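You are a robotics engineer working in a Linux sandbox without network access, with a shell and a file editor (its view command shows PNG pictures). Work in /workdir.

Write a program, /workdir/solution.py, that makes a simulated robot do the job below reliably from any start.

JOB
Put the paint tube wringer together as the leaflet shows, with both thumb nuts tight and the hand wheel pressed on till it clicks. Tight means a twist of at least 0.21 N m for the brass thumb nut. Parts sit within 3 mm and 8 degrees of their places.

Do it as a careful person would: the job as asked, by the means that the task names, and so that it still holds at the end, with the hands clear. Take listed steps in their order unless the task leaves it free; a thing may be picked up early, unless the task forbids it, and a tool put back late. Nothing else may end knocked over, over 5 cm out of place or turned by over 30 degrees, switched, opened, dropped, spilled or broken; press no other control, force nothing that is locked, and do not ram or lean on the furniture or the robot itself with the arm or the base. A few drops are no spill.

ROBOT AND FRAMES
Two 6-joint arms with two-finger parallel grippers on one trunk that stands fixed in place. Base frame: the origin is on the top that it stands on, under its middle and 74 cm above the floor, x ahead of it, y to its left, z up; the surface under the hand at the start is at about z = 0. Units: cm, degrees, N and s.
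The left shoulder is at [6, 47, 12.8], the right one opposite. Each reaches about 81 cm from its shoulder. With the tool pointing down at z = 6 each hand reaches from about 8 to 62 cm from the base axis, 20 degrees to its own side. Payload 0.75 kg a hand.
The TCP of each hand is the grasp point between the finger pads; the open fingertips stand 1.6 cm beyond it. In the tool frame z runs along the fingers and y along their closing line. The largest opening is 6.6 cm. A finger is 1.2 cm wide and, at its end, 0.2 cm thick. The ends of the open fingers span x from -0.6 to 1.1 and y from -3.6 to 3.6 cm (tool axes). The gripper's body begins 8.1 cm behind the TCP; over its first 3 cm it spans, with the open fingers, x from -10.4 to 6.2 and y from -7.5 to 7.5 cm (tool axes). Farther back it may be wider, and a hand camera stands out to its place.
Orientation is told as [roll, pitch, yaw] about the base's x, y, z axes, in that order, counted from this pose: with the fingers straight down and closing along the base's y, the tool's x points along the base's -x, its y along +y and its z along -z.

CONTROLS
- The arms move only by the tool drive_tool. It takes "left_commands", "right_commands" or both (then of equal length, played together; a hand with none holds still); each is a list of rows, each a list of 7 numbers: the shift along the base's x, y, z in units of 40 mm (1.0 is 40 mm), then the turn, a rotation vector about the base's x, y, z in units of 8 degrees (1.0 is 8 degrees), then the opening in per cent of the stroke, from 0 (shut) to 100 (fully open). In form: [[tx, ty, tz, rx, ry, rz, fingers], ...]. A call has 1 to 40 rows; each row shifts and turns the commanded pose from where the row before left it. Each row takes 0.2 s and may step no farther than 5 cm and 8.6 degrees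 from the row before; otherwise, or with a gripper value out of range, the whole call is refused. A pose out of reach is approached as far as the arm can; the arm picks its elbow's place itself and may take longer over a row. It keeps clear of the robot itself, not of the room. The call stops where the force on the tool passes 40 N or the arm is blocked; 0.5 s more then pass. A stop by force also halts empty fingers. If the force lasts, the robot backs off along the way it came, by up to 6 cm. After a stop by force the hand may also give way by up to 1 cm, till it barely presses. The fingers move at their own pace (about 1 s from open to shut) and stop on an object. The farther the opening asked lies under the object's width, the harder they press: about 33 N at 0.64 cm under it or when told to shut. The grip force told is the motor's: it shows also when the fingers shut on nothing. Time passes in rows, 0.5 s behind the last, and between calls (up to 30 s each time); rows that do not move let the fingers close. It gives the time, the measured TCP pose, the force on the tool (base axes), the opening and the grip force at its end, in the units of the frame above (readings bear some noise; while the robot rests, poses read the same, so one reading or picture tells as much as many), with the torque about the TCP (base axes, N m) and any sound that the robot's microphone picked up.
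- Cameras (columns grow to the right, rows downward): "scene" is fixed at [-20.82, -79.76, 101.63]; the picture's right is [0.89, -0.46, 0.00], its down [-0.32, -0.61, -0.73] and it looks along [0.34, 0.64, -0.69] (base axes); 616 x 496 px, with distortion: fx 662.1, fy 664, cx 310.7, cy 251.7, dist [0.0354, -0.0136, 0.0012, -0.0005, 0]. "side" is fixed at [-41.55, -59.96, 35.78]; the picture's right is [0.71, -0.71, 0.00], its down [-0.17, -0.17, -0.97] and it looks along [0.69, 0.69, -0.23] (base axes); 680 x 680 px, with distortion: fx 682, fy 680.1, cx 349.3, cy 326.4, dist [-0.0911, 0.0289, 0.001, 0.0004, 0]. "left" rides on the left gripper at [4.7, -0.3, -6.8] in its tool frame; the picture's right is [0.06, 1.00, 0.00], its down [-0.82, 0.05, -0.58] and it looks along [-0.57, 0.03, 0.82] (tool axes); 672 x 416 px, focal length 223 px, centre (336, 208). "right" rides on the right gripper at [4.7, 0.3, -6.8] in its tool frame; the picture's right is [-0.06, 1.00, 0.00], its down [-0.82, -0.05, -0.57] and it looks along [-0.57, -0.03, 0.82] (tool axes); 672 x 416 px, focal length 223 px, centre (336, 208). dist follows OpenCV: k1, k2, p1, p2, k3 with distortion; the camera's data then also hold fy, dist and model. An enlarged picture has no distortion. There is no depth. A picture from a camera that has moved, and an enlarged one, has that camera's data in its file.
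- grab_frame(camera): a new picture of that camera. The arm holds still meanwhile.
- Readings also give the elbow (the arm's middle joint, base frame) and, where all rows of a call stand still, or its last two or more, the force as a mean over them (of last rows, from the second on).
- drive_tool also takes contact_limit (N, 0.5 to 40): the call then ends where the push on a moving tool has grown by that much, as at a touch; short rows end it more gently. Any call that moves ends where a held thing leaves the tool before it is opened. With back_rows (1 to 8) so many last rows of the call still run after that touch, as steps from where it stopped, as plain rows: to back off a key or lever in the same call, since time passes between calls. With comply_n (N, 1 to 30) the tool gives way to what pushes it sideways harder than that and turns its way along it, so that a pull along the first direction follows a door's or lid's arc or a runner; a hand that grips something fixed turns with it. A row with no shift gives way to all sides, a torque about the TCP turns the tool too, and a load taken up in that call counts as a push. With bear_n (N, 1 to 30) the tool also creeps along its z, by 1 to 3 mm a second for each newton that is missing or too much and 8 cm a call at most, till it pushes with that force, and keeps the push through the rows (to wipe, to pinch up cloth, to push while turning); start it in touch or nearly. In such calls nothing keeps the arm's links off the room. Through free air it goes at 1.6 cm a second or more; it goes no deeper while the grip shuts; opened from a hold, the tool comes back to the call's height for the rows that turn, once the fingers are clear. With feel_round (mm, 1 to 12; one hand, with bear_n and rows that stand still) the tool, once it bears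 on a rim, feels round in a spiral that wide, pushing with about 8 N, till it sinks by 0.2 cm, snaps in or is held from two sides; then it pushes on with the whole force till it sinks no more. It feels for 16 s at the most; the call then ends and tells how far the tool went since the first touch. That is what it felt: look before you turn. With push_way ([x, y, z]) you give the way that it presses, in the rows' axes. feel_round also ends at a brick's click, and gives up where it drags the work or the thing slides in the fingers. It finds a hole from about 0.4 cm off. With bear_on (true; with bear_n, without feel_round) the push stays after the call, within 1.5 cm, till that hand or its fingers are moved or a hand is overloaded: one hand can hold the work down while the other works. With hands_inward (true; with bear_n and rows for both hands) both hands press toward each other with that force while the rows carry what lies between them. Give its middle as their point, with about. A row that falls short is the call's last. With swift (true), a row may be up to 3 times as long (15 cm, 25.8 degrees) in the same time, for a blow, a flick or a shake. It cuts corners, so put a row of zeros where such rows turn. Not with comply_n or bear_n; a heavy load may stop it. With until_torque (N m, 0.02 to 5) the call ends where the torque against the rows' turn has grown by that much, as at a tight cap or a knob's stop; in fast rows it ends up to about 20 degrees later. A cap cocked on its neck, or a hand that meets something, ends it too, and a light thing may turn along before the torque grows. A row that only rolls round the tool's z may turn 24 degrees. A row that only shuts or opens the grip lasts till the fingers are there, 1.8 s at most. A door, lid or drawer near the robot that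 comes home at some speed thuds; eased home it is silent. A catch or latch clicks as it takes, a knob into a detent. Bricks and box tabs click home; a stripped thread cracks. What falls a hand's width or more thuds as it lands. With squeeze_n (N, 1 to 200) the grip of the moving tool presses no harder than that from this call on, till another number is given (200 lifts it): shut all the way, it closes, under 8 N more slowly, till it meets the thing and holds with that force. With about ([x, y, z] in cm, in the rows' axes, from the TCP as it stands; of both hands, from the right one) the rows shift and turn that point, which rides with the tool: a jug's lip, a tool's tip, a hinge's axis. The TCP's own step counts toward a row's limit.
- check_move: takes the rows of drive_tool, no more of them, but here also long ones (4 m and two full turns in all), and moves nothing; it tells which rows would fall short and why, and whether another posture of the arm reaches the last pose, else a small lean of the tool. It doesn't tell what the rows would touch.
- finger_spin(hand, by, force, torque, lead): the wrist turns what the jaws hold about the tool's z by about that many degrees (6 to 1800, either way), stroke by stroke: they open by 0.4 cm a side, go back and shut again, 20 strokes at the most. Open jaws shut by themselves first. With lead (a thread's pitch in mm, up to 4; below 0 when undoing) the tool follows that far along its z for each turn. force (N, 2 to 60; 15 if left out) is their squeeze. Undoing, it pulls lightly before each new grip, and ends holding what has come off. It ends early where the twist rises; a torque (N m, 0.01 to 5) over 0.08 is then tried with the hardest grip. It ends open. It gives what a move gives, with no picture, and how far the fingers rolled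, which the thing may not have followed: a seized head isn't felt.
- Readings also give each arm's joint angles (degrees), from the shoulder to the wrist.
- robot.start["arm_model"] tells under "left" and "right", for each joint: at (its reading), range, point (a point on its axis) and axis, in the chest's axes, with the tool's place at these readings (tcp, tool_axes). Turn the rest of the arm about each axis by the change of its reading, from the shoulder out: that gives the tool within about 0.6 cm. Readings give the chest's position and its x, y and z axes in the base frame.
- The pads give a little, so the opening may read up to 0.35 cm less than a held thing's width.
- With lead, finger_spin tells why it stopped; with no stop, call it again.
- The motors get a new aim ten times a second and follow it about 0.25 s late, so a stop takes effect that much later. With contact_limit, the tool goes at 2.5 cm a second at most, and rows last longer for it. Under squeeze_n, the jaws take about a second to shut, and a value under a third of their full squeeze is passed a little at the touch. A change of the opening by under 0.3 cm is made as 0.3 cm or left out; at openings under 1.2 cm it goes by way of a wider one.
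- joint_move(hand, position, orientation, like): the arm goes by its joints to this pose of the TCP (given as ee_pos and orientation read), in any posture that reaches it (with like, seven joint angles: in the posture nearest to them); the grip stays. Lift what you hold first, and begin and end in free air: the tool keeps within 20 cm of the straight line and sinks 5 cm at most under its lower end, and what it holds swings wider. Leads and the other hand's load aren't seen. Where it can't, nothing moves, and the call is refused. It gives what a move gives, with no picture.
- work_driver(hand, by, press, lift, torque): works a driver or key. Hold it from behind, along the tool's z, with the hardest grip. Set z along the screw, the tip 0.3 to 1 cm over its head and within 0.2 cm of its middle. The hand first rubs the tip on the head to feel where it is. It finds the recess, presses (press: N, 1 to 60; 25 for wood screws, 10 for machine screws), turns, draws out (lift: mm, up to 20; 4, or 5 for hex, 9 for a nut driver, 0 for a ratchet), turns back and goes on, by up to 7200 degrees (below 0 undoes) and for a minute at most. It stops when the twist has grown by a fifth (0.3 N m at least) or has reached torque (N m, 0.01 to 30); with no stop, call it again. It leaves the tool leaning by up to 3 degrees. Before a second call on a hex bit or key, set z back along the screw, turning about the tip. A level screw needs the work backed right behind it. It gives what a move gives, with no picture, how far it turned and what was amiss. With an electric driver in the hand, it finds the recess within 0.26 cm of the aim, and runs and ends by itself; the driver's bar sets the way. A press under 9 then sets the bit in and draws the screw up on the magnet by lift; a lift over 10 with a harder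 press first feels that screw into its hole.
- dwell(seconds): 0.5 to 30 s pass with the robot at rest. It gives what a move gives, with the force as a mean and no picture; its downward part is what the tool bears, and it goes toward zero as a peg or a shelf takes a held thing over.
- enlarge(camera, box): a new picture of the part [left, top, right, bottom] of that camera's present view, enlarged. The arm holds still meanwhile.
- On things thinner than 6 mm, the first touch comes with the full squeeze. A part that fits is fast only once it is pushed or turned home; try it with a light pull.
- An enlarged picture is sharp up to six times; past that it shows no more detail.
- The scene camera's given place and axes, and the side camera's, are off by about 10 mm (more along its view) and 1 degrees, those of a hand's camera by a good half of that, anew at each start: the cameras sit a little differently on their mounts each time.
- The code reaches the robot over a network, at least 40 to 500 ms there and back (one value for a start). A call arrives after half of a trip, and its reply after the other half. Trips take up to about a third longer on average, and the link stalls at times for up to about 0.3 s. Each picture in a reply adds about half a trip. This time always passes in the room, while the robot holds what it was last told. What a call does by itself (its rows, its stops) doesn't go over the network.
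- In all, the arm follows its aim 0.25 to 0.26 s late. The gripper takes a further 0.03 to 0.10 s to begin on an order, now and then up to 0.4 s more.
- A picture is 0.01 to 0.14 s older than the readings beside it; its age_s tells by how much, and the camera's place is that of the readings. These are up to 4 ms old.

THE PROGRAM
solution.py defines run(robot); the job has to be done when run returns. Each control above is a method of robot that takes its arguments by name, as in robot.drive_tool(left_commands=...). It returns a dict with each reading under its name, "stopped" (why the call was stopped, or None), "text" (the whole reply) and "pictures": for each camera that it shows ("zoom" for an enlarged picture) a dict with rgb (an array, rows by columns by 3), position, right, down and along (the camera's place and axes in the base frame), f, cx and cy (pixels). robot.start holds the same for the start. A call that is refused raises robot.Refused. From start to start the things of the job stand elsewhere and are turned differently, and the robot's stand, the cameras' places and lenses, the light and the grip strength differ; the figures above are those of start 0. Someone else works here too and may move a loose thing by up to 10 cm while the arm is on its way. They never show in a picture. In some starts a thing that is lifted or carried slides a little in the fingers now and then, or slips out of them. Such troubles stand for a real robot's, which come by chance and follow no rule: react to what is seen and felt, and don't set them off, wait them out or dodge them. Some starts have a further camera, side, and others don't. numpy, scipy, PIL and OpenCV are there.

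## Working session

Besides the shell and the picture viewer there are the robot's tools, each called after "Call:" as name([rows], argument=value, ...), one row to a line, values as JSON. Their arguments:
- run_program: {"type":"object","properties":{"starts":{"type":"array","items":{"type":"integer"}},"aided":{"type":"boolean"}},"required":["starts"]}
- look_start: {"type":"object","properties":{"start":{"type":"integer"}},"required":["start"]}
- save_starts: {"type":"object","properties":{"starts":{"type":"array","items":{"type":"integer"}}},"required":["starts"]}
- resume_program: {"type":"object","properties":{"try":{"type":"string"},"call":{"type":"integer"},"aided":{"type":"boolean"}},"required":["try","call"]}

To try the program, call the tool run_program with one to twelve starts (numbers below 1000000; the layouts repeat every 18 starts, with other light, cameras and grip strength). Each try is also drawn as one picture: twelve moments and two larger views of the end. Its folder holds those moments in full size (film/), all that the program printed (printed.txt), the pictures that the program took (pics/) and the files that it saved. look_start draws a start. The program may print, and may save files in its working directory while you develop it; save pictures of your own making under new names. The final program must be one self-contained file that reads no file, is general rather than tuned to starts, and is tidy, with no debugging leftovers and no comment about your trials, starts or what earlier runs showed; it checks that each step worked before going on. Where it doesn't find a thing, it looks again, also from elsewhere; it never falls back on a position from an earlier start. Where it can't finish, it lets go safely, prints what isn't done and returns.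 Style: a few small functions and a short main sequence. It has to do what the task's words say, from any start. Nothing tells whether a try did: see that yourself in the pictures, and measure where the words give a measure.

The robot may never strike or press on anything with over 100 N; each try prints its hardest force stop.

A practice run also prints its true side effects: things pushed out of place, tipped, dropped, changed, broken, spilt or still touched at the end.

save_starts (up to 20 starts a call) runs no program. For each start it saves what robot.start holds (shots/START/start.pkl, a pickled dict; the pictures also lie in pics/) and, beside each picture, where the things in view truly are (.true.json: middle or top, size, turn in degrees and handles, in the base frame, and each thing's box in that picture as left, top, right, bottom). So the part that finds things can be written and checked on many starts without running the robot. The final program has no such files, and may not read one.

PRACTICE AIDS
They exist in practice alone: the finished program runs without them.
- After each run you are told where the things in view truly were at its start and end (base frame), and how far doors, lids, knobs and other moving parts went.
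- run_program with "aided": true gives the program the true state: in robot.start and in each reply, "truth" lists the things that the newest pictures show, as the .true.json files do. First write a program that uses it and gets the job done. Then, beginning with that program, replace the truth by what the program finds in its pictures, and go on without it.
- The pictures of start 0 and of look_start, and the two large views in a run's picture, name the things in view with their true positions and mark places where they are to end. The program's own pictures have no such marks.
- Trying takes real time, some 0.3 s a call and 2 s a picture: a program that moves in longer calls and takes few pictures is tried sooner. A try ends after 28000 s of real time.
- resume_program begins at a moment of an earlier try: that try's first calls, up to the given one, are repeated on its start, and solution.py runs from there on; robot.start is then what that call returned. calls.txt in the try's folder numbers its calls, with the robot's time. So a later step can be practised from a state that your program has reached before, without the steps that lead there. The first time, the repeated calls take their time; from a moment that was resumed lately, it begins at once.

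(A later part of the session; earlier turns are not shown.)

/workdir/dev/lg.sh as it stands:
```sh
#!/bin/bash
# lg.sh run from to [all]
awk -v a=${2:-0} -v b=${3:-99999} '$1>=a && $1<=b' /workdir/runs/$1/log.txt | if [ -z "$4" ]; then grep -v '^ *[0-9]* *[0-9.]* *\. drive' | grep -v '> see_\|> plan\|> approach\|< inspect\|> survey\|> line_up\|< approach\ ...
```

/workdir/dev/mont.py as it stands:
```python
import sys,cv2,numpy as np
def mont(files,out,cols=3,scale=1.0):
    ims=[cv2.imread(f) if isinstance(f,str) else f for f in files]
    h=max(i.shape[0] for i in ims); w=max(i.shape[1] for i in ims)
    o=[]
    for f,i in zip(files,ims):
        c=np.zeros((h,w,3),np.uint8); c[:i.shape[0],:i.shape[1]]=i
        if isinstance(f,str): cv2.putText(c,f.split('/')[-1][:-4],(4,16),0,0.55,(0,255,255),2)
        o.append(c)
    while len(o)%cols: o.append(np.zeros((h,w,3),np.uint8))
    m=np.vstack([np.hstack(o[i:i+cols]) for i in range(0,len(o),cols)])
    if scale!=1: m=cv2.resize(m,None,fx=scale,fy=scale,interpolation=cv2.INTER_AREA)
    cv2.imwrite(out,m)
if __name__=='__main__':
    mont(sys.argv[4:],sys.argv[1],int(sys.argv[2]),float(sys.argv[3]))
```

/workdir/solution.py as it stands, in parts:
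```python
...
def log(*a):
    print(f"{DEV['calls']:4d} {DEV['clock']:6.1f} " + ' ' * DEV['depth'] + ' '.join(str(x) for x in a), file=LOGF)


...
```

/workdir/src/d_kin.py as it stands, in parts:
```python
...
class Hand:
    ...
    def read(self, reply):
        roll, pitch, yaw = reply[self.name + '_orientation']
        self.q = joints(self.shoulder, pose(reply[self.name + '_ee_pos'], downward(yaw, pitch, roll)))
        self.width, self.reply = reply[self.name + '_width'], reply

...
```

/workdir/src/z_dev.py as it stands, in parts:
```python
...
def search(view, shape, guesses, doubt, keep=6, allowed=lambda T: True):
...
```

```bash
cd /workdir && dev/lg.sh 047_start99 66 112 all | head -120
```

```text
 66 370.1 . drive_ l 4 [30.96 9.28 13.01] w 2.42 F [ 7.9 -12.6 -2. ] tq [0.32, 0.16, -0.03] 
 66 370.1 > see_held left
 67 370.1 see BRASS 0.70 [30.87 8.95 11.86] rot [-0. 0.1 0.4] #38
 67 370.1 < see_held 0.05 cpu 0.3
 67 370.1 > see_frame left
 68 370.1 see FRAME 0.77 [28.97 8.82 0.01] rot [0. 0.2 0.2] #39
 68 370.1 see BRIDGED 0.55 [28.84 8.71 -0.26] rot [-0.5 0. 0.1] #40
 69 374.3 . drive_ l 3 [31.05 9.14 13.01] w 2.42 F [-0.1 -1.3 -4.2] tq [-0.2, -0.2, 0.0] 
 69 374.3 nudge [ 0.09 -0.12 -0. 0.11 -0.12 -0. ] -> [-0.02 0.03 0. 0.02 0.03 -0. ] 1 calls
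 69 374.3 > creep_in left
 70 382.2 . drive_ l 36 {'bear_n': 5, 'push_way': [-0.00415754992420797, 7.19707553570813e-05, -0.9999913547620494]} [31.02 9.19 6.9 ] w 2.42 F [ 1. -1.4 2.9] tq [0.01, -0.11, -0.03] 
 70 382.2 bear 5 [ 0.02 -0.03 6.06] [-0.6 -0. 0.3] -> [-0.02 0.02 -0.06] [-1.1 -0. 0. ] F [1.47, -2.53, 3.66] HEARD 
 70 382.2 < creep_in True cpu 0.0
 70 382.2 < slide_in None cpu 4.8
 71 383.4 . drive_ l 1 {'squeeze_n': 200} [31. 9.19 6.88] w 3.01 F [ 0.1 -3.3 1.8] tq [-0.01, -0.1, -0.01] 
 72 385.7 . drive_ l 8 [30.97 9.11 13.04] w 3.01 F [-1.2 0.4 -6. ] tq [-0.26, -0.11, 0.03] 
 72 385.7 > check left brass roller grip(w2.48 z[ 0. 0. -1.] p[0. 0. 0.7] True)
 72 385.7 > see_frame left brass roller
 73 385.7 see FRAME 0.79 [28.96 8.83 0.01] rot [-0. 0.2 0.1] #41
 73 385.7 see BRIDGED 0.57 [28.81 8.71 -0.3 ] rot [-0.6 0.1 0.1] #42
 73 385.7 < see_frame None cpu 2.0
 74 385.7 see BRASS 0.75 [30.89 8.9 5.64] rot [-0. 0.1 0.4] #43
 74 385.7 < check True cpu 2.9
 74 385.7 CHECKPOINT before white spacer block real 1704 cpu 271
 74 385.7 > fetch white spacer block
 74 385.7 > approach white spacer block
 74 385.7 > survey (white spacer block)
 74 385.7 > plan white spacer block
 74 385.7 < plan (left,grip(w1.75 z[-0.5 0. -0.87] p[0.6 0. 1.04] True),[30.1 -9.33 1.49],None) cpu 0.2
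 75 396.5 . drive_ l 31 [26.4 -9.21 7.65] w 2.73 F [-4.1 20.1 -1.9] tq [0.12, 0.02, 0.08] 
 75 396.5 > inspect left white spacer block [30.1 -9.33 1.49]
 76 396.5 < inspect True cpu 3.1
 76 396.5 see BLOCK 0.78 [29.92 -9.36 1.49] rot [-0.3 -0.2 0.5] #44 up [ 0. -0. 1.] OK [0.78 0.34 0.54 0.78]
 76 396.5 < approach (left,grip(w1.75 z[-0.5 0. -0.87] p[0.6 0. 1.04] True),[29.92 -9.36 1.49],None) cpu 3.3
 76 396.5 > grasp left white spacer block grip(w1.75 z[-0.5 0. -0.87] p[0.6 0. 1.04] True) [29.92 -9.36 1.49]
 77 401.7 . drive_ l 5 [29.14 -8.78 3.78] w 2.73 F [ 5.1 -21. -0.9] tq [0.27, 0.13, 0.11] 
 78 401.7 see BLOCK 0.83 [29.91 -9.47 1.46] rot [ 0.1 -0.1 -179.6] #45
 79 403.6 . drive_ l 3 [28.97 -9.06 3.88] w 2.73 F [ 2.7 -13.4 0.3] tq [-0.03, -0.05, -0.02] 
 79 403.6 nudge [-0.09 -0.37 -0.05] -> [-0. -0.08 -0. ] 1 calls
 80 405.1 . drive_ l 4 [29.76 -9.2 3.05] w 2.73 F [-3. 11.7 1.3] tq [0.25, 0.14, 0.19] 
 81 406.2 . drive_ l 1 {'squeeze_n': 200} [29.8 -9.35 2.99] w 1.61 F [-5.9 20.9 0.1] tq [-0.27, 0.02, -0.07] 
 82 407.8 . drive_ l 4 [29.79 -9.23 6.69] w 1.61 F [-1.5 2.2 -5.3] tq [-0.22, -0.1, -0.1] 
 82 407.8 > see_held left
 83 407.8 see BLOCK 0.75 [29.93 -9.55 5.13] rot [ 0.3 0.9 -179.3] #46
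 83 407.8 < see_held 0.05 cpu 0.4
 83 407.8 < fetch None cpu 4.0
 84 412.9 . drive_ l 36 [29.26 0.14 21.94] w 1.61 F [-1.9 4.7 0.1] tq [-0.23, -0.19, -0.02] 
 84 412.9 CHECKPOINT mishap white spacer block real 1763 cpu 275
 84 412.9 > recover white spacer block
 84 412.9 > put_aside left
 85 420.5 . drive_ l 30 [11.31 0.29 9.9 ] w 1.61 F [ 0.9 -2.5 4.7] tq [0.32, 0.03, -0.06] 
 85 420.5 ! put_aside the left arm fell short
 85 420.5 ! recover the left arm fell short
 85 420.5 CHECKPOINT holding white spacer block real 1783 cpu 276
 85 420.5 > slide_in left
 85 420.5 > creep_in left
 86 422.1 . drive_ l 26 {'bear_n': 5, 'push_way': [-0.004244443604480156, -0.0008743588693290052, -0.9999906100534421]} [10.38 -0.53 10.05] w 1.61 F [-3.1 9.1 0.3] tq [-0.13, -0.19, 0.09] 
 86 422.1 bear 5 [-20.25 -5.09 1.48] [-29.5 26.7 -20.7] -> [-21.37 -5.83 1.63] [-28.7 25.4 -49.1] F None HEARD 
 86 422.1 < creep_in False cpu 0.0
 87 434.8 . drive_ l 2 {'bear_n': 9, 'push_way': [-0.004244443604480156, -0.0008743588693290052, -0.9999906100534421], 'feel_round': 4} [10.38 -0.76 10.05] w 1.61 F [-0.9 4.2 2.5] tq [0.01, -0.06, -0.01] 
 87 434.8 bear 9 {'feel_round': 4} [-21.37 -5.83 1.63] [-28.7 25.4 -49.1] -> [-21.37 -6.06 1.63] [-28.8 25.6 -49.2] F [-1.65, 5.06, 1.06] HEARD 
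 87 434.8 > creep_in left
 88 435.9 . drive_ l 16 {'bear_n': 5, 'push_way': [-0.004244443604480156, -0.0008743588693290052, -0.9999906100534421]} [10.39 -0.85 9.94] w 1.61 F [-0.1 3.6 2.6] tq [0.17, 0.13, -0.18] 
 88 435.9 bear 5 [-21.37 -6.06 1.63] [-28.8 25.6 -49.2] -> [-21.36 -6.16 1.52] [-28.9 25.4 -49. ] F None HEARD 
 88 435.9 < creep_in False cpu 0.0
 89 443.9 . drive_ l 36 [31.82 4.3 15.42] w 1.61 F [-12. 12.2 -4.5] tq [-0.19, -0.19, 0.11] 
 89 443.9 > see_held left
 90 443.9 see BLOCK 0.74 [31.06 4.11 13.74] rot [ 2.9 1.6 -1.6] #47
 90 443.9 < see_held 0.03 cpu 0.3
 90 443.9 > see_frame left
 91 443.9 see FRAME 0.80 [28.89 8.89 -0.06] rot [ 0.4 -0.1 0.3] #48
 91 443.9 see BRIDGED 0.57 [28.86 8.85 -0.16] rot [-0. 1.6 0.3] #49
 92 448.5 . drive_ l 5 [31.58 4.62 13.27] w 1.61 F [ 14.8 -18.2 3.2] tq [0.16, 0.23, -0.08] 
 92 448.5 > see_held left
 93 448.5 see BLOCK 0.72 [30.88 4.36 11.59] rot [0.8 0.5 0. ] #50
 93 448.5 < see_held 0.01 cpu 0.3
 93 448.5 > see_frame left
 94 448.5 see FRAME 0.80 [28.92 8.88 -0.06] rot [ 0.3 -0. 0.1] #51
 94 448.5 see BRIDGED 0.64 [28.93 8.87 -0.03] rot [ 0.5 -0.1 -0. ] #52
 94 448.5 nudge [ 0. -0.05 -0. 0. -0.05 -0. ] -> [ 0. -0.05 -0. 0. -0.05 -0. ] 0 calls
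 94 448.5 > creep_in left
 95 457.4 . drive_ l 29 {'bear_n': 5, 'push_way': [0.0003054986310362245, 0.005792616821899564, -0.999983175988947]} [31.5 4.69 8.73] w 1.61 F [ 10.9 -12.3 9.6] tq [0.29, 0.16, -0.11] 
 95 457.4 bear 5 [0. 0.02 4.57] [ 0.4 0.5 -0.1] -> [-0.06 0.07 0.03] [-0.7 0. 0.1] F [12.79, -14.27, 5.79] HEARD 
 95 457.4 < creep_in True cpu 0.0
 95 457.4 < slide_in None cpu 4.0
 96 459.8 . drive_ l 1 {'squeeze_n': 200} [31.5 4.69 8.74] w 2.2 F [ 1.5 -1.1 0.2] tq [0.04, 0.15, -0.03] 
 97 462.0 . drive_ l 7 [34.16 5.18 13.54] w 2.2 F [-15.1 15.7 -4.9] tq [-0.18, -0.27, 0.09] 
 97 462.0 > check left white spacer block grip(w1.75 z[-0.5 0. -0.87] p[0.6 0. 1.04] True)
 97 462.0 > see_frame left white spacer block
 98 462.0 see FRAME 0.81 [28.89 8.89 -0.07] rot [ 0.4 -0. 0.3] #53
 98 462.0 see BRIDGED 0.58 [28.88 8.89 -0.09] rot [0.2 0. 0.5] #54
 98 462.0 < see_frame None cpu 2.2
 99 462.0 see BLOCK 0.82 [30.83 4.43 7.07] rot [ 0.5 -0.4 0.2] #55
 99 462.0 < check True cpu 3.1
 99 462.0 CHECKPOINT before white spacer block real 1888 cpu 283
 99 462.0 > fetch white spacer block
 99 462.0 > approach white spacer block
 99 462.0 > survey (white spacer block)
 99 462.0 > plan white spacer block
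 99 462.0 < plan (left,grip(w1.75 z[ 0. 0. -1.] p[0. 0. 1.2] True),[16.74 -3.27 1.19],None) cpu 0.3
 100 472.4 . drive_ l 28 [16.91 -2.89 8.86] w 2.73 F [ 1.9 -5.2 4. ] tq [0.26, 0.13, -0.02] 
 100 472.4 > inspect left white spacer block [16.74 -3.27 1.19]
 101 472.4 < inspect True cpu 2.1
 101 472.4 see BLOCK 0.76 [16.59 -3.18 0.9 ] rot [-0.2 -0. 98.2] #56 up [-0. -0. 1.] OK [0.76 0.28 0.49 0.76]
 101 472.4 < approach (left,grip(w1.75 z[ 0. 0. -1.] p[0. 0. 1.2] True),[16.59 -3.18 0.9 ],None) cpu 2.5
 101 472.4 > grasp left white spacer block grip(w1.75 z[ 0. 0. -1.] p[0. 0. 1.2] True) [16.59 -3.18 0.9 ]
 102 476.6 . drive_ l 5 [16.94 -2.76 4.18] w 2.73 F [ 1. -4.1 4.7] tq [0.33, 0.11, 0.0] 
 103 476.6 see BLOCK 0.71 [16.58 -3.2 0.87] rot [ -0.4 -0.1 -82. ] #57
 104 478.8 . drive_ l 4 [16.79 -2.87 2.2 ] w 2.73 F [ 1.7 -3.3 3.3] tq [0.29, 0.11, -0.02] 
 105 479.9 . drive_ l 1 {'squeeze_n': 200} [16.8 -2.89 2.1 ] w 1.65 F [ 1.7 -6.4 10.1] tq [0.3, 0.08, -0.03] 
 106 481.7 . drive_ l 5 [16.91 -3.16 6.16] w 1.65 F [ 0.5 -1.8 -4.7] tq [-0.12, 0.0, 0.03] 
 106 481.7 > see_held left
 107 481.7 see BLOCK 0.66 [16.65 -3.48 4.87] rot [ 0.1 -0.1 -81.7] #58
 107 481.7 < see_held 0.07 cpu 0.3
 107 481.7 < fetch None cpu 3.0
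 108 488.7 . drive_ l 28 [30.77 13.52 16.77] w 1.65 F [ 1.7 -1.8 4.7] tq [0.26, 0.15, 0.05] 
 108 488.7 CHECKPOINT holding white spacer block real 1924 cpu 286
 108 488.7 > slide_in left
 109 490.2 . drive_ l 4 [30.74 13.67 14.71] w 1.65 F [ 1. -2.7 4.5] tq [0.28, 0.13, 0.04] 
 109 490.2 > see_held left
```

```bash
cd /workdir && dev/lg.sh 047_start99 250 300 | head -90
```

```text
 250 799.9 nudge [-0.14 -0.34 -0. ] -> [ 0.02 -0.05 -0. ] 1 calls
 254 803.9 see NUT 0.59 [25.27 -3.75 5.35] rot [ 0.5 0.3 13.4] #126
 254 803.9 < see_held 0.02 cpu 0.4
 255 808.5 CHECKPOINT holding thumb nut real 2638 cpu 352
 255 808.5 > slide_in left
 257 810.0 see NUT 0.54 [32.56 4.58 15.42] rot [-1.2 1.1 0.8] #127
 257 810.0 see NUT 0.54 [32.56 4.58 15.42] rot [-1.2 1. 0.6] #128
 257 810.0 see NUT 0.54 [32.56 4.57 15.42] rot [-1.3 1.1 0.7] #129
 257 810.0 < see_held 0.01 cpu 1.4
 258 810.0 see FRAME 0.46 [28.99 8.82 0.11] rot [0.3 0.9 0.3] #130
 258 810.0 see BRIDGED 0.77 [28.89 8.78 -0.11] rot [-0.5 0.7 0.5] #131
 260 814.5 see NUT 0.60 [32.43 4.68 13.35] rot [-0.1 0.4 -0.6] #132
 260 814.5 < see_held 0.03 cpu 0.2
 261 814.5 see FRAME 0.39 [28.87 8.67 -0.13] rot [-0.8 -0.4 -0.7] #133
 261 814.5 see BRIDGED 0.74 [28.96 8.75 0. ] rot [-0.6 0.5 0.6] #134
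 262 817.6 nudge [ 0.14 -0.25 0. ] -> [-0.02 0.03 -0. ] 1 calls
 262 817.6 > creep_in left
 263 821.7 bear 5 [ 0.03 -0.02 1.74] [-0.1 -0.4 0. ] -> [ 0.25 -0.54 0.85] [-1.7 -1. 0. ] F [0.91, -1.89, 7.52] HEARD 
 264 824.8 bear 5 [ 0.25 -0.54 0.85] [-1.7 -1. 0. ] -> [ 0.23 -0.54 0.82] [-2. -1.2 0. ] F [1.2, -2.62, 10.79] HEARD 
 265 824.8 see NUT 0.66 [32.79 3.95 12.96] rot [ 9.1 0.5 -0.5] #135
 265 824.8 < see_held 0.25 cpu 0.2
 266 824.8 see FRAME 0.31 [29.03 8.74 0.1 ] rot [ 0.7 1.2 -0.1] #136
 266 824.8 see BRIDGED 0.71 [28.91 8.74 -0.07] rot [-0.5 0.6 0.3] #137
 266 824.8 < creep_in False cpu 0.9
 267 833.5 bear 9 {'feel_round': 4} [ 0.28 -0.41 1.03] [ 9.6 -0.1 -0.1] -> [ 0.1 -0.79 0.46] [ 8.9 -0.4 -0.1] F [1.43, -3.74, 11.93] it sank and bears again, or is held from two sides; the comm HEARD 
 267 833.5 > creep_in left
 268 836.5 bear 5 [ 0.1 -0.79 0.46] [ 8.9 -0.4 -0.1] -> [ 0.01 -0.93 0.26] [ 8.5 -0.3 -0.1] F [3.74, -7.34, 10.19] HEARD 
 269 836.5 see NUT 0.29 [32.32 3.05 11.69] rot [ 1.5 0.5 -1.4] #138
 269 836.5 see NUT 0.30 [32.34 2.94 11.68] rot [12.7 -0.2 -1.7] #139
 269 836.5 see NUT 0.49 [32.35 3.48 12.42] rot [50.6 1.1 2.2] #140
 269 836.5 < see_held 0.71 cpu 1.3
 270 836.5 see FRAME 0.29 [28.86 8.67 -0.18] rot [ 1.4 2.6 -0.8] #141
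 270 836.5 see BRIDGED 0.71 [28.84 8.76 -0.01] rot [ 0.8 0.9 -0.1] #142
 270 836.5 < creep_in True cpu 2.1
 270 836.5 < slide_in None cpu 6.2
 272 842.5 > check left thumb nut grip(w2.77 z[ 0. 0. -1.] p[0. 0. 1.25] True)
 273 842.5 see FRAME 0.40 [28.83 8.84 -0.09] rot [0.2 2.5 1. ] #143
 273 842.5 see BRIDGED 0.76 [28.86 8.76 -0.11] rot [-0.5 0.7 0.5] #144
 274 842.5 see NUT 0.18 [32.43 4.52 11.8 ] rot [-0.9 -0.7 0.7] #145
 274 842.5 < check False cpu 1.2
 274 842.5 CHECKPOINT mishap thumb nut real 2749 cpu 359
 274 842.5 > recover thumb nut
 279 850.3 > check left thumb nut grip(w2.77 z[ 0. 0. -1.] p[0. 0. 1.25] True)
 280 850.3 see FRAME 0.49 [28.89 8.77 -0.18] rot [-0.6 0.9 0.4] #146
 280 850.3 see BRIDGED 0.79 [28.91 8.78 -0.13] rot [-0.5 0.7 0.4] #147
 281 850.3 see NUT 0.16 [32.45 4.5 11.79] rot [-1.7 0.3 0.4] #148
 281 850.3 < check False cpu 1.2
 282 859.8 > check left thumb nut grip(w2.77 z[ 0. 0. -1.] p[0. 0. 1.25] True)
 283 859.8 see FRAME 0.51 [29.04 8.83 -0.1 ] rot [0.4 0. 0.2] #149
 283 859.8 see BRIDGED 0.73 [29.03 8.8 -0.08] rot [-0.4 0.2 0.4] #150
 284 859.8 see NUT 0.19 [32.49 4.12 11.76] rot [-0.9 0.7 -0. ] #151
 284 859.8 < check False cpu 1.7
 284 859.8 < recover None cpu 3.0
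 284 859.8 CHECKPOINT before thumb nut real 2783 cpu 362
 284 859.8 > fetch thumb nut
 286 870.3 > inspect left thumb nut [31.42 24.53 1.3 ]
 287 870.3 see NUT 0.23 [31.4 24.72 1.91] rot [ 54.3 -14. -26.5] #152 up [0. 0.82 0.57] no [0.19 0.21 0.17 0.19 0.18 0.23]
 289 880.0 > inspect right thumb nut [30.02 -6.13 1.17]
 290 880.0 see NUT 0.70 [30.01 -6.04 1.31] rot [179.5 1.6 0. ] #153 up [ 0. 0.01 -1. ] OK [0.66 0.32 0.7 0.68 0.68 0.43]
 290 880.0 < survey None cpu 9.8
 290 880.0 < plan (right,grip(w2.77 z[ 0. -0.71 0.71] p[-0. 0.74 -0.99] False),[30.01 -6.04 1.31],[12. 2. 1.39]) cpu 1.5
 291 892.9 > inspect right thumb nut [30.01 -6.04 1.31]
 292 892.9 see NUT 0.72 [30.14 -5.91 1.43] rot [179.9 -1.7 0.5] #154 up [ 0.01 0. -1. ] OK [0.58 0.29 0.72 0.71 0.51 0.51 0.33 0.71]
 292 892.9 > grasp right thumb nut grip(w2.77 z[ 0. -0.71 0.71] p[-0. 0.74 -0.99] False) [30.14 -5.91 1.43]
 294 897.4 see NUT 0.73 [30.15 -5.87 1.4 ] rot [-110.6 141.7 0.2] #155
 298 902.4 see NUT 0.70 [30.27 -5.96 5.42] rot [-109.8 142.6 -0.3] #156
 298 902.4 < see_held 0.05 cpu 0.2
 298 902.4 > set_down right [12. 2. 1.39]
 300 909.2 see NUT 0.63 [12.05 1.77 4.22] rot [ 26.7 -112.7 -110.1] #157
 300 909.2 < see_held 0.00 cpu 0.2
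```

```bash
cd /workdir && dev/lg.sh 047_start122 200 285 | head -130
```

```text
 200 619.2 CHECKPOINT holding red pressure block real 2216 cpu 328
 200 619.2 > slide_in left
 202 620.7 see BLOCK 0.78 [30.16 13.35 13.82] rot [-0. -0.3 0.7] #108
 202 620.7 < see_held 0.13 cpu 0.2
 203 620.7 see FRAME 0.81 [28.51 8.96 0.01] rot [ 0.3 -0.3 1.1] #109
 203 620.7 see BRIDGED 0.64 [28.51 8.96 0.04] rot [ 0.4 -0.1 0.9] #110
 205 624.2 see BLOCK 0.81 [30.36 13.62 11.7 ] rot [0.4 0.1 1.2] #111
 205 624.2 < see_held 0.01 cpu 0.4
 206 624.2 see FRAME 0.81 [28.47 8.91 0.02] rot [ 0.3 -0.2 1.1] #112
 206 624.2 see BRIDGED 0.62 [28.47 8.91 0.05] rot [ 0.3 -0.3 1.1] #113
 207 627.8 nudge [-0.07 -0.23 -0. -0.07 -0.24 -0. ] -> [0.04 0.06 0. 0.04 0.06 0. ] 1 calls
 207 627.8 > creep_in left
 208 632.0 bear 5 [-0.05 -0.07 2.04] [-0.1 0.1 -0.1] -> [ 0.04 -0.05 0.38] [ 0.2 -0.5 0.1] F [-0.19, 0.38, 7.65] HEARD 
 209 634.7 bear 5 [ 0.04 -0.05 0.38] [ 0.2 -0.5 0.1] -> [ 0.03 -0.06 0.1 ] [ 0.2 -0.5 0. ] F [-1.33, 2.0, 9.45] HEARD 
 209 634.7 < creep_in True cpu 0.0
 209 634.7 < slide_in None cpu 3.9
 211 638.0 > check left red pressure block grip(w1.75 z[ 0. 0. -1.] p[0. 0. 1.2] True)
 212 638.0 see FRAME 0.80 [28.52 8.96 -0.04] rot [ 0.4 -0.2 1.2] #114
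 212 638.0 see BRIDGED 0.55 [28.51 8.95 -0.02] rot [0.3 0.1 0.8] #115
 212 638.0 < see_frame None cpu 2.2
 213 638.0 see BLOCK 0.76 [30.32 13.44 9.58] rot [ 0.1 -0.9 1. ] #116
 213 638.0 < check True cpu 2.9
 213 638.0 CHECKPOINT before bridge plate real 2283 cpu 334
 213 638.0 > fetch bridge plate
 213 638.0 < plan (left,grip(w4.6 z[ 0. 0. -1.] p[0. 0. 1.2] True),[39.23 29.06 1.9 ],None) cpu 0.1
 214 647.4 > inspect left bridge plate [39.23 29.06 1.9 ]
 215 647.4 see PLATE 0.82 [38.66 28.82 1.79] rot [0.4 0. 1.1] #117 up [-0. 0.01 1. ] OK [0.82 0.16 0.44 0.82]
 215 647.4 > grasp left bridge plate grip(w4.6 z[ 0. 0. -1.] p[0. 0. 1.2] True) [38.66 28.82 1.79]
 217 651.9 see PLATE 0.81 [38.58 28.84 1.83] rot [0.2 0.1 1.1] #118
 218 653.4 nudge [-0.21 -0.09 -0. ] -> [ 0.01 -0.07 -0. ] 1 calls
 222 658.0 see PLATE 0.86 [38.7 28.66 5.92] rot [ 0.4 -0.5 0.8] #119
 222 658.0 < see_held 0.04 cpu 0.4
 223 662.7 CHECKPOINT holding bridge plate real 2328 cpu 338
 223 662.7 > slide_in left
 225 664.5 see FRAME 0.80 [28.52 8.98 0.13] rot [-0.2 -0.4 1.2] #120
 225 664.5 see BRIDGED 0.46 [28.46 9.02 0.1 ] rot [ 0.1 -0.5 0.7] #121
 227 668.1 see PLATE 0.83 [30.39 9.19 15.22] rot [-0.5 -0.2 0.8] #122
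 227 668.1 < see_held 0.04 cpu 0.3
 229 670.0 see PLATE 0.82 [30.39 9.06 13.35] rot [ 0. -0.2 1.5] #123
 229 670.0 < see_held 0.02 cpu 0.2
 229 670.0 nudge [ 0.02 0.01 0. -0.03 -0.01 -0. ] -> [ 0.02 0.01 0. -0.03 -0.01 -0. ] 0 calls
 229 670.0 > creep_in left
 230 674.7 bear 5 [-0.01 0.01 2.31] [0.2 0.1 0.3] -> [-0.03 0.03 1.69] [-0.5 -0.3 0.4] F [1.18, -2.26, 8.98] HEARD 
 231 678.5 bear 5 [-0.03 0.03 1.69] [-0.5 -0.3 0.4] -> [-0.02 -0.01 1.69] [-0.7 -0.4 0.4] F [-0.39, 0.63, 9.46] HEARD 
 231 678.5 < creep_in False cpu 0.0
 232 696.6 bear 9 {'feel_round': 4} [-0.02 -0.01 1.69] [-0.7 -0.4 0.4] -> [-0.14 -0.26 -0.27] [-0.9 -1.3 0.1] F [1.19, 0.82, 11.39] HEARD 
 232 696.6 > creep_in left
 233 698.6 bear 5 [-0.14 -0.26 -0.27] [-0.9 -1.3 0.1] -> [-0.15 -0.27 -0.26] [-0.7 -1.2 0.2] F [-1.6, 7.71, 8.26] HEARD 
 233 698.6 < creep_in True cpu 0.0
 235 701.8 > check left bridge plate grip(w4.6 z[ 0. 0. -1.] p[0. 0. 1.2] True)
 236 701.8 see FRAME 0.30 [28.52 8.78 0.11] rot [-0.3 -0.6 0.4] #124
 236 701.8 see BRIDGED 0.60 [28.53 8.85 0.09] rot [ 0.1 -0.1 1. ] #125
 236 701.8 < see_frame None cpu 2.4
 237 701.8 see PLATE 0.80 [30.26 8.93 11.8 ] rot [-8.6 0.3 -1.4] #126
 237 701.8 > grasp left bridge plate grip(w4.6 z[ 0. 0. -1.] p[0. 0. 1.2] True) [30.26 8.93 11.8 ]
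 239 706.9 see PLATE 0.81 [30.17 8.78 11.83] rot [-9.8 0.1 -1. ] #127
 241 710.1 < check True cpu 3.4
 241 710.1 CHECKPOINT holding bridge plate real 2462 cpu 343
 241 710.1 > slide_in left
 241 710.1 > creep_in left
 242 713.2 bear 5 [-0.22 -0.1 0.84] [-8.7 0.3 -2.3] -> [-0.17 -0.17 0.53] [-9. 0.1 -1.8] F [2.6, -3.34, 9.1] HEARD 
 243 716.0 bear 5 [-0.17 -0.17 0.53] [-9. 0.1 -1.8] -> [-0.17 -0.17 0.38] [-9.1 0.1 -1.6] F [2.7, -3.43, 9.12] HEARD 
 243 716.0 < creep_in False cpu 0.0
 244 732.8 bear 9 {'feel_round': 4} [-0.17 -0.17 0.38] [-9.1 0.1 -1.6] -> [-0.06 -0.3 -0.27] [-9.1 2.1 0.1] F [-0.32, 3.34, 12.43] HEARD 
 244 732.8 > creep_in left
 245 734.8 bear 5 [-0.06 -0.3 -0.27] [-9.1 2.1 0.1] -> [-0.05 -0.31 -0.28] [-8.9 2.3 0.1] F [-16.84, 16.93, 10.7] HEARD 
 245 734.8 < creep_in True cpu 0.0
 247 737.8 > check left bridge plate grip(w4.6 z[ 0. 0. -1.] p[0. 0. 1.2] True)
 248 737.8 see FRAME 0.35 [28.46 8.84 0.11] rot [ 0.1 -0.2 1.2] #128
 248 737.8 see BRIDGED 0.49 [28.45 8.83 0.06] rot [ 0.1 -0.2 1.1] #129
 249 737.8 see PLATE 0.49 [30.62 8.8 10.96] rot [-1.4 5.2 -2.5] #130
 249 737.8 < check False cpu 2.0
 249 737.8 CHECKPOINT mishap bridge plate real 2552 cpu 345
 249 737.8 > recover bridge plate
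 254 746.0 > check left bridge plate grip(w4.6 z[ 0. 0. -1.] p[0. 0. 0.7] True)
 255 746.0 see FRAME 0.41 [28.52 8.74 0.06] rot [-0.3 -0.3 1.2] #131
 255 746.0 see BRIDGED 0.49 [28.53 8.73 0.1 ] rot [-0.5 -0.3 1.1] #132
 256 746.0 see PLATE 0.35 [30.58 8.92 11.73] rot [ 4.1 6.4 -0.6] #133
 256 746.0 < check False cpu 2.2
 257 755.9 > check left bridge plate grip(w4.6 z[ 0. 0. -1.] p[0. 0. 0.7] True)
 258 755.9 see FRAME 0.46 [28.39 8.84 0.03] rot [0.2 0.2 1.1] #134
 258 755.9 see BRIDGED 0.55 [28.39 8.84 0.03] rot [0.3 0.3 1.1] #135
 259 755.9 see PLATE 0.73 [30.85 8.9 11.97] rot [ 5.2 10.3 -3.9] #136
 259 755.9 > grasp left bridge plate grip(w4.6 z[ 0. 0. -1.] p[0. 0. 0.7] True) [30.85 8.9 11.97]
 261 759.7 see PLATE 0.84 [30.84 8.84 11.94] rot [ 6.4 11.7 -3.6] #137
 262 761.2 nudge [-0.32 0.02 0.06] -> [-0.06 -0. 0.01] 1 calls
 264 764.1 < check True cpu 2.0
 264 764.1 < recover None cpu 4.3
 264 764.1 CHECKPOINT holding bridge plate real 2599 cpu 350
 264 764.1 > slide_in left
 264 764.1 > creep_in left
 265 767.3 bear 5 [0.48 0.02 1.01] [ 4.8 10.1 -4.9] -> [0.49 0.02 0.98] [ 4.3 9.8 -5.2] F [4.81, -8.38, 10.23] HEARD 
 265 767.3 < creep_in False cpu 0.0
 266 772.1 bear 9 {'feel_round': 4} [0.49 0.02 0.98] [ 4.3 9.8 -5.2] -> [0.57 0.01 0.32] [ 3.9 9.2 -6.9] F [3.01, -4.5, 11.72] it sank and bears again, or is held from two sides; the comm HEARD 
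 266 772.1 > creep_in left
 267 774.8 bear 5 [0.57 0.01 0.32] [ 3.9 9.2 -6.9] -> [0.56 0.01 0.31] [ 3.7 9.1 -6.9] F [3.13, -4.85, 11.77] HEARD 
 267 774.8 < creep_in True cpu 0.0
 269 777.8 > check left bridge plate grip(w4.6 z[ 0. 0. -1.] p[0. 0. 0.7] True)
 270 777.8 see FRAME 0.39 [28.41 8.88 0.06] rot [0.7 0.4 1.2] #138
 270 777.8 see BRIDGED 0.48 [28.4 8.89 0.05] rot [0.6 0.2 1.1] #139
 271 777.8 see PLATE 0.75 [30.94 8.89 10.98] rot [ 0.3 0.4 -5.8] #140
 271 777.8 < check True cpu 1.9
 271 777.8 CHECKPOINT before thumb nut real 2640 cpu 352
 271 777.8 > fetch thumb nut
 271 777.8 < plan (right,grip(w2.77 z[ 0. 0. -1.] p[0. 0. 1.25] True),[ 29.5 -18.83 1.14],[12. -2. 0.7]) cpu 1.6
 273 793.5 > inspect right thumb nut [ 29.5 -18.83 1.13]
 274 793.5 see NUT 0.82 [ 29.29 -18.89 1.34] rot [-0.6 0.3 -3.4] #141 up [-0. -0.01 1. ] OK [0.82 0.24 0.43 0.78]
 274 793.5 > grasp right thumb nut grip(w2.77 z[ 0. 0. -1.] p[0. 0. 1.25] True) [ 29.29 -18.89 1.34]
 276 796.2 see NUT 0.80 [ 29.33 -18.9 1.38] rot [ -0.4 0.7 151.3] #142
 280 800.6 see NUT 0.72 [ 29.4 -18.67 5.49] rot [ 0.1 0.3 150. ] #143
 280 800.6 < see_held 0.02 cpu 0.2
 280 800.6 > set_down right [12. -2. 0.7]
 282 806.6 see NUT 0.69 [12.21 -2.23 3.66] rot [ -1.9 0. 118.9] #144
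 282 806.6 < see_held 0.01 cpu 0.2
 285 811.7 > inspect right thumb nut [12.3 -2.1 0.75]
```

```bash
cd /workdir && cat dev/ovs.py; python3 dev/ovs.py 047 3 0.8 122:123 122:126 122:127 122:130 122:137 122:140
```

```text
# usage: ovs.py run cols scale start:id ...
import sys,glob,cv2
sys.path.insert(0,'/workdir/dev')
from mont import mont
run,cols,scale=sys.argv[1],int(sys.argv[2]),float(sys.argv[3]); fs=[]
for a in sys.argv[4:]:
    s,i=a.split(':'); fs+=glob.glob(f'/workdir/runs/{run}_start{s}/ov/*_{int(i):03d}.jpg')
mont([cv2.imread(f) for f in fs],'/workdir/v/a.png',cols,scale)
```

View /workdir/v/a.png

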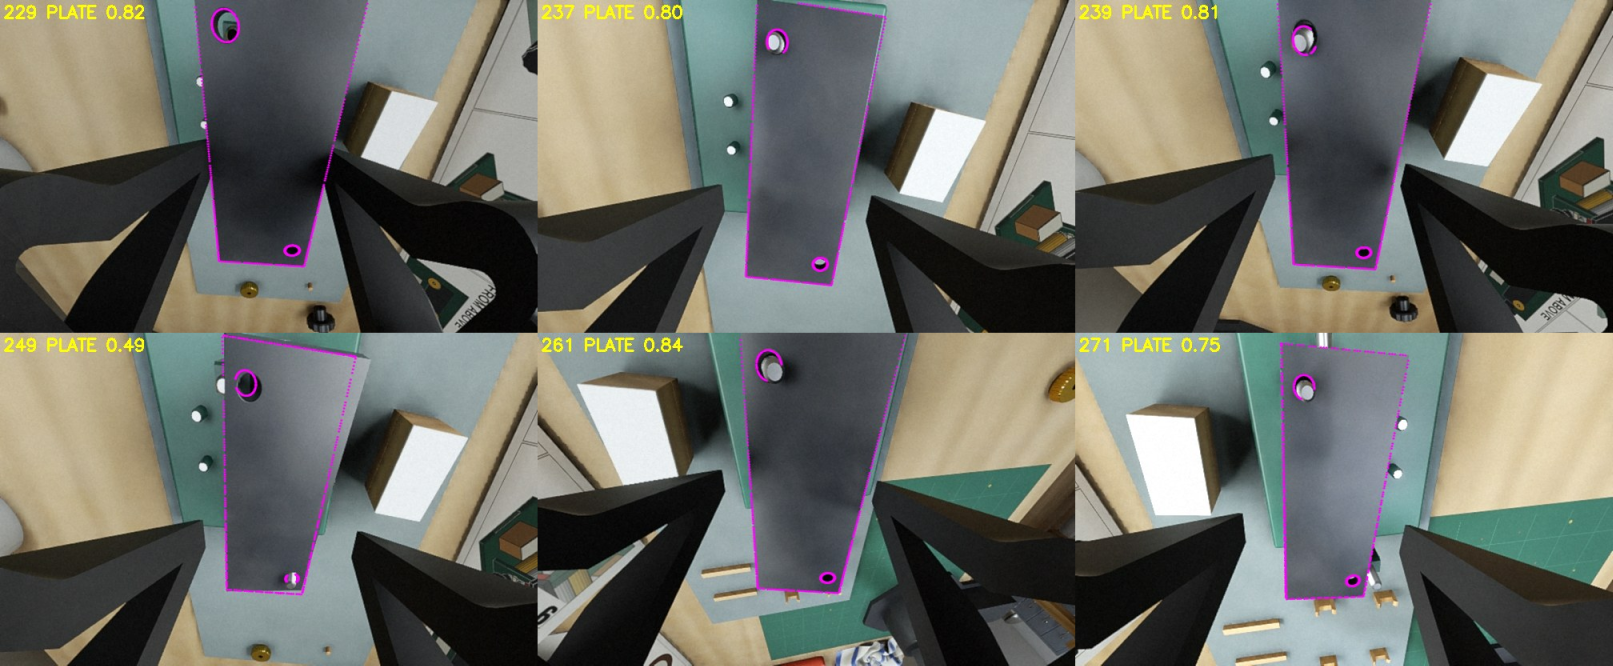

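```bash
cd /workdir && cat > dev/f1.py <<'E'
import glob,re,sys,collections
cnt=collections.Counter()
for f in sorted(glob.glob('/workdir/runs/04[0-9]_start*/log.txt')+glob.glob('/workdir/runs/03[5-9]_start*/log.txt')):
    L=open(f).read().split('\n'); part=None
    for i,l in enumerate(L):
        m=re.search(r'CHECKPOINT holding (.*) real',l)
        if m: part=m.group(1); cnt[part]+=1
        if "bear 9 {'feel_round'" in l:
            nxt=[x for x in L[i+1:i+40] if '< creep_in' in x or '< check' in x or 'CHECKPOINT' in x][:3]
            print(f.split('/')[3],part,'|',re.sub(' +',' ',l)[:150].replace("{'feel_round': 4}",''),'|',[re.sub(r'.*(creep_in \w+|check \w+|CHECKPOINT \w+).*',r'\1',x) for x in nxt])
print(cnt)
E
python3 dev/f1.py | cut -c1-260
```

```text
037_start18 None |  146 345.4 bear 9  [ 0. -0.24 1.23] [ 0.4 0. -0.1] -> [ 0.04 -0.04 -0.09] [ 2.2 0. -0.1] F [-1.46, 1.38, 8.33] it sank and bears agai | ['creep_in True', 'check True', 'CHECKPOINT before']
037_start18 None |  246 547.6 bear 9  [ 0.01 -0.26 1.75] [-1.6 -1.3 0.1] -> [ 0.49 -0.17 -0.14] [-1.4 0.1 -0.3] F [-1.07, 0.12, 10.54] it sank and bears | ['creep_in True', 'CHECKPOINT mishap', 'CHECKPOINT mishap']
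037_start24 None |  162 387.8 bear 9  [ 0.08 -0.07 0.38] [ 0.5 0. -0. ] -> [-0.01 0.02 -0.1 ] [-0.6 -0. 0.1] F [-1.02, 0.9, 9.6] it sank and bears again | ['creep_in True', 'check True', 'CHECKPOINT before']
040_start43 None |  159 467.0 bear 9  [ 0.01 -0.27 1.24] [-1.4 0. -0.2] -> [ 0.04 -0.09 -0.15] [-0. 0. -0.2] F [-1.09, 1.29, 8.06] it sank and bears aga | ['creep_in True', 'check True', 'CHECKPOINT before']
040_start43 None |  283 728.1 bear 9  [-0.09 0.13 0.98] [-0. -0.2 0. ] -> [-0.09 -0.15 0.53] [-0.1 -0. 0. ] F [-1.46, 0.44, 11.07] it sank and bears aga | ['creep_in True', 'check True', 'CHECKPOINT on']
040_start44 None |  70 301.5 bear 9  [ 0.04 -0.35 3.54] [ 0.4 -0. -0.2] -> [ 0.03 -0.21 1.63] [ 1.4 -0. -0.2] F [0.63, -2.59, 7.26] it sank and bears ag | ['creep_in False', 'creep_in True', 'check True']
040_start44 None |  165 516.0 bear 9  [-0.04 -0.28 1.46] [ 0.5 -0. -0.2] -> [ 0.02 -0.09 -0.18] [ 1.4 -0. -0.3] F [-1.17, 1.87, 8.76] it sank and bears  | ['creep_in True', 'check True', 'CHECKPOINT before']
040_start53 None |  112 405.1 bear 9  [ 0.05 -0.33 3.55] [-1. -0.7 -0.3] -> [-0. -0.07 -0.11] [-1.4 -0.8 -0.5] F [0.87, -1.41, 10.02] it sank and bears  | ['creep_in True', 'check True', 'CHECKPOINT before']
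040_start53 None |  283 806.2 bear 9  [-0.06 0.15 0.95] [-1. -0.5 0. ] -> [ 0. -0.18 0.46] [-1.6 -0.4 0. ] F [-0.85, -0.64, 11.62] it sank and bears aga | ['creep_in True', 'check True', 'CHECKPOINT on']
045_start72 red pressure block |  215 797.1 bear 9  [ 0.05 -0.34 1.19] [-1. -0.5 0.1] -> [ 0.03 -0.05 -0.17] [ 0.1 -0.2 -0. ] F [-1.02, -0.55, 10.63] it sank and bear | ['creep_in True', 'check True', 'CHECKPOINT before']
045_start72 thumb nut |  428 1317.2 bear 9  [ 0.14 -0.25 0.96] [ 4.4 0.3 -0. ] -> [-0.06 0.08 0.42] [ 4.4 1.1 -0. ] F [0.46, -2.68, 11.92] it sank and bears  | ['creep_in True', 'check True', 'CHECKPOINT on']
045_start72 hand wheel |  550 1605.8 bear 9  [ 0.46 -1.33 -0.36] [-1.2 -0. 1. ] -> [ 0.38 -0.19 -0. ] [-3.7 -0.1 0.1] F [-3.65, -16.86, -0.06] it sank and bea | ['creep_in True', 'check False', 'CHECKPOINT mishap']
045_start72 hand wheel |  666 1931.4 bear 9  [ 0.67 -1.2 -0.16] [-1.2 -0.3 3.2] -> [ 0.27 0.03 -0.21] [-1.5 -0.3 2.1] F [-7.57, -17.66, 3.22] it sank and bear | ['creep_in True', 'check False', 'CHECKPOINT mishap']
045_start76 steel roller |  151 578.4 bear 9  [-0.04 0.25 1.42] [-0.2 -0. 0.2] -> [-0.07 0.12 -0.3 ] [-1. -0. 0.3] F [2.32, -2.18, 6.7] it sank and bears again, | ['creep_in True', 'check True', 'CHECKPOINT before']
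045_start76 tube bed |  506 1337.6 bear 9  [0.02 0.05 1.38] [-1.1 -0.5 0.7] -> [-0.1 0.05 0.07] [-1.7 -0.6 -0.1] F [-1.3, -2.94, 10.03] it sank and bears ag | ['creep_in True', 'check True', 'CHECKPOINT before']
045_start77 red pressure block |  189 596.2 bear 9  [ 0.03 -0.29 1.26] [-1.9 -0.8 -0.1] -> [ 0.04 -0.05 -0.06] [-1.5 -0.5 0.1] F [-0.08, -0.35, 10.23] it sank and bea | ['creep_in True', 'check True', 'CHECKPOINT before']
045_start77 tube bed |  515 1222.7 bear 9  [0.22 0.07 1.44] [-0.3 1.8 0.3] -> [-0.17 0.04 0. ] [-1.2 0.8 0.2] F [-0.07, -2.65, 9.93] it sank and bears again | ['creep_in True', 'check True', 'CHECKPOINT before']
045_start81 steel roller |  170 570.8 bear 9  [ 0.01 -0.39 1.35] [-1.1 -0. -0.1] -> [ 0.02 0.05 -0.05] [ 0.7 0. -0.1] F [-0.61, 0.92, 8.16] it sank and bears ag | ['creep_in True', 'check True', 'CHECKPOINT before']
045_start83 tube bed |  502 1344.8 bear 9  [ 0.01 -0.26 1.4 ] [ 0.5 -4.7 -0.8] -> [ 0.15 0. -0.08] [ 0.3 -4.4 -0.6] F [-1.17, -0.9, 10.6] it sank and bears  | ['creep_in True', 'check True', 'CHECKPOINT before']
045_start87 brass roller |  84 433.0 bear 9  [0.04 0.1 0.4 ] [-1.8 -0. 0. ] -> [ 0. 0.09 -0.16] [-2.2 -0. -0.2] F [1.47, -0.48, 8.68]  | ['creep_in True', 'check True', 'CHECKPOINT before']
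046_start90 hand wheel |  122 414.9 bear 9  [ 0.5 -1.6 -0.06] [ 0.6 0. -0.9] -> [ 0.61 -1.13 0.01] [-1.3 -0. -2.2] F [-2.59, -16.93, 0.81] it sank and bears a | ['creep_in False', 'creep_in True']
046_start96 bridge plate |  102 376.2 bear 9  [-0.01 0.12 1.71] [-0.7 -0.6 0.1] -> [ 0.09 0.01 -0.13] [-0.8 -0.6 0.1] F [1.29, -2.79, 8.61] it sank and bears ag | ['creep_in True', 'check True', 'CHECKPOINT before']
046_start98 hand wheel |  125 473.8 bear 9  [ 0.13 -1.72 -0.45] [0.1 0. 1.6] -> [ 0.28 -0.83 0.04] [-1.4 -0. 0.9] F [-2.58, -15.84, -0.25] it sank and bears a | ['creep_in True']
047_start101 steel roller |  159 563.7 bear 9  [ 0.02 -0.23 1.33] [-0.9 0. -0.1] -> [ 0.07 0.02 -0.02] [ 0.4 -0. -0.1] F [-1.74, 1.95, 8.47] it sank and bears ag | ['creep_in True', 'check True', 'CHECKPOINT before']
047_start107 brass roller |  78 414.1 bear 9  [ 0.05 -0.49 3.36] [-2.3 0. -0.6] -> [ 0.02 -0.4 2.1 ] [-2.1 0. -0.7] F [0.95, -2.55, 7.58] it sank and bears again | ['creep_in False', 'creep_in True']
047_start107 tube bed |  498 1317.8 bear 9  [ 0.19 -0.08 1.54] [-2.5 -0.1 0.2] -> [-0.25 0.13 0.13] [-3.3 -1. -0.3] F [0.32, -2.5, 10.44] it sank and bears a | ['creep_in True', 'check True', 'CHECKPOINT before']
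047_start108 thumb nut |  323 1034.3 bear 9  [-0.07 0.21 0.97] [-0.5 -0.4 0. ] -> [ 0.05 -0.02 0.57] [-1.2 -0.6 0. ] F [0.86, -1.41, 11.01] it sank and bears  | ['creep_in True', 'check True', 'CHECKPOINT on']
047_start108 tube bed |  532 1446.6 bear 9  [ 0.14 -0.06 1.31] [-0.5 -0.6 0.1] -> [ 0.47 0.06 -0.05] [0.2 0.5 0.1] F [-0.93, -0.04, 9.99] it sank and bears a | ['creep_in True', 'check True', 'CHECKPOINT before']
047_start108 hand wheel |  670 1780.0 bear 9  [ 0.47 -1.59 -0.37] [-2.2 -0.3 1.7] -> [0.05 0.11 0.09] [-5. -0.8 0.5] F [-1.46, -17.16, -0.78] it sank and bears | ['creep_in True']
047_start111 tube bed |  509 1180.5 bear 9  [-0.08 0.29 1.28] [-0.5 -0.3 0. ] -> [ 0.14 -0.06 -0.14] [-0. -0.5 0.2] F [-1.02, -0.69, 10.24] it sank and bears | ['creep_in True', 'check True', 'CHECKPOINT before']
047_start116 bridge plate |  259 821.4 bear 9  [ 0.1 -0.25 1.72] [-1.6 -0.5 0.1] -> [-0.12 0.17 -0.15] [-1.9 -0.5 -0.1] F [2.38, -4.24, 10.48] it sank and bears  | ['creep_in True', 'check True', 'CHECKPOINT before']
047_start116 hand wheel |  581 1488.2 bear 9  [ 0.2 -1.47 -0.18] [ 1.8 0.1 -0.3] -> [ 0.09 -0.4 -0.23] [ 1.2 0.1 -0.5] F [-6.62, -15.61, 3.22] it sank and bear | ['creep_in True', 'creep_in True']
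047_start122 bridge plate |  232 696.6 bear 9  [-0.02 -0.01 1.69] [-0.7 -0.4 0.4] -> [-0.14 -0.26 -0.27] [-0.9 -1.3 0.1] F [1.19, 0.82, 11.39] HEARD  | ['creep_in True', 'check True', 'CHECKPOINT holding']
047_start122 bridge plate |  244 732.8 bear 9  [-0.17 -0.17 0.38] [-9.1 0.1 -1.6] -> [-0.06 -0.3 -0.27] [-9.1 2.1 0.1] F [-0.32, 3.34, 12.43] HEARD  | ['creep_in True', 'check False', 'CHECKPOINT mishap']
047_start122 bridge plate |  266 772.1 bear 9  [0.49 0.02 0.98] [ 4.3 9.8 -5.2] -> [0.57 0.01 0.32] [ 3.9 9.2 -6.9] F [3.01, -4.5, 11.72] it sank and bears again | ['creep_in True', 'check True', 'CHECKPOINT before']
047_start122 thumb nut |  308 868.1 bear 9  [-0.1 0.25 1.07] [-0.2 0.1 0. ] -> [-0.18 -0.05 0.59] [-1.8 -1.2 0. ] F [0.71, -0.87, 12.5] it sank and bears agai | ['creep_in True', 'check True', 'CHECKPOINT on']
047_start122 tube bed |  523 1256.0 bear 9  [ 0.16 -0.24 1.41] [-0.4 0. -0.2] -> [-0.27 0.25 0.04] [-0.6 0.5 0.1] F [-0.95, -2.91, 11.07] it sank and bears a | ['creep_in True', 'check True', 'CHECKPOINT before']
047_start92 thumb nut |  284 896.9 bear 9  [-0.09 0.11 0.93] [ 0.1 -0.5 0. ] -> [ 0.04 -0.16 0.52] [-0.5 -0.5 0. ] F [0.6, -2.42, 11.49] it sank and bears ag | ['creep_in True', 'check True', 'CHECKPOINT on']
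047_start92 tube bed |  497 1353.2 bear 9  [ 0.11 -0.31 1.36] [-0. -0.3 0.2] -> [-0.11 0.05 0.04] [-0.8 -1.8 0.3] F [0.63, -2.71, 10.36] it sank and bears a | ['creep_in True', 'check True', 'CHECKPOINT before']
047_start99 white spacer block |  87 434.8 bear 9  [-21.37 -5.83 1.63] [-28.7 25.4 -49.1] -> [-21.37 -6.06 1.63] [-28.8 25.6 -49.2] F [-1.65, 5.06, 1.06] HEARD  | ['creep_in False', 'creep_in True', 'check True']
047_start99 bridge plate |  240 780.6 bear 9  [-0.09 0.26 1.67] [-0.1 -0.1 0.3] -> [ 0.08 -0.03 -0.28] [-0.4 0.1 0. ] F [0.25, -1.72, 10.17] it sank and bears a | ['creep_in True', 'check True', 'CHECKPOINT before']
047_start99 thumb nut |  267 833.5 bear 9  [ 0.28 -0.41 1.03] [ 9.6 -0.1 -0.1] -> [ 0.1 -0.79 0.46] [ 8.9 -0.4 -0.1] F [1.43, -3.74, 11.93] it sank and bears | ['creep_in True', 'check False', 'CHECKPOINT mishap']
Counter({'thumb nut': 51, 'hand wheel': 49, 'white spacer block': 48, 'red pressure block': 48, 'bridge plate': 34, 'brass roller': 32, 'steel roller': 24, 'tube bed': 24})
```

```bash
cd /workdir && cat dev/a5.py; python3 dev/a5.py 047_start99 82 86; sed -n 84,87p runs/047_start99/calls.txt | cut -c1-600; grep -h "fell short" runs/0[34]*/printed.txt | sort | uniq -c; grep -l "fell short" runs/0[34]*/printed.txt
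```

```text
from st import *
run,a,z=sys.argv[1],int(sys.argv[2]),int(sys.argv[3])
D,_=pickle.load(open(f'/workdir/runs/{run}/data.pkl','rb'))
for d in D:
    if a<=d['call']<=z: print(d['call'],d['hand'][0],'q0',np.degrees(d['q0']),'s0',np.degrees(d['s0']),'aim',np.degrees(d['aims'][0]-d['q0']),np.degrees(d['aims'][-1]-d['q0']),'dq',np.degrees(d['q']-d['q0']))
82 l q0 [-76.17 -22.82  31.13  29.86  75.52  94.43] s0 [ 0.19  1.12 -0.55  0.21 -0.31  0.2 ] aim [ 0.13 -2.02 -2.64 -0.52  2.9   1.71] [ 0.19 -2.55 -5.45 -0.88  5.79  3.42] dq [ 0.04 -0.79 -5.65 -0.77  6.31  3.63]
84 l q0 [-76.14 -23.61  25.48  29.09  81.84  98.06] s0 [ 0.19 -1.12 -0.55 -0.21  0.31  0.2 ] aim [-0.04 -4.88  1.87 -0.19  2.46  1.35] [  26.44   -6.86   -3.66  -54.77   36.47 -159.12] dq [ 10.17  -5.43 -24.58 -21.87  38.79 -66.09]
85 l q0 [-65.97 -29.04   0.9    7.22 120.62  31.97] s0 [ 16.28  -1.43  20.91 -32.9   -2.32 -93.03] aim [  0.13 -11.68  20.84  -0.77  -9.96  -1.56] [-13.16 -26.1   83.62  -7.83 -58.53 -16.9 ] dq [-14.55 -41.65 100.33 -23.04 -93.91  89.09]
86 l q0 [-80.52 -70.69 101.23 -15.83  26.72 121.06] s0 [   1.39   15.55  -16.71   15.22   35.38 -105.99] aim [-0.01  1.12  0.55 -0.21 -0.31  0.2 ] [-0.01  1.12  0.55 -0.21 -0.31  0.2 ] dq [  3.98   1.66   0.03 -27.79   2.81  53.93]
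84 412.9 s drive_tool
85 420.5 s drive_tool
86 422.1 s drive_tool
87 434.8 s drive_tool
      1 hand wheel: the right arm fell short
      2 red pressure block: the left arm fell short
      2 white spacer block: the left arm fell short
runs/045_start72/printed.txt
runs/045_start73/printed.txt
runs/045_start76/printed.txt
runs/047_start99/printed.txt
```

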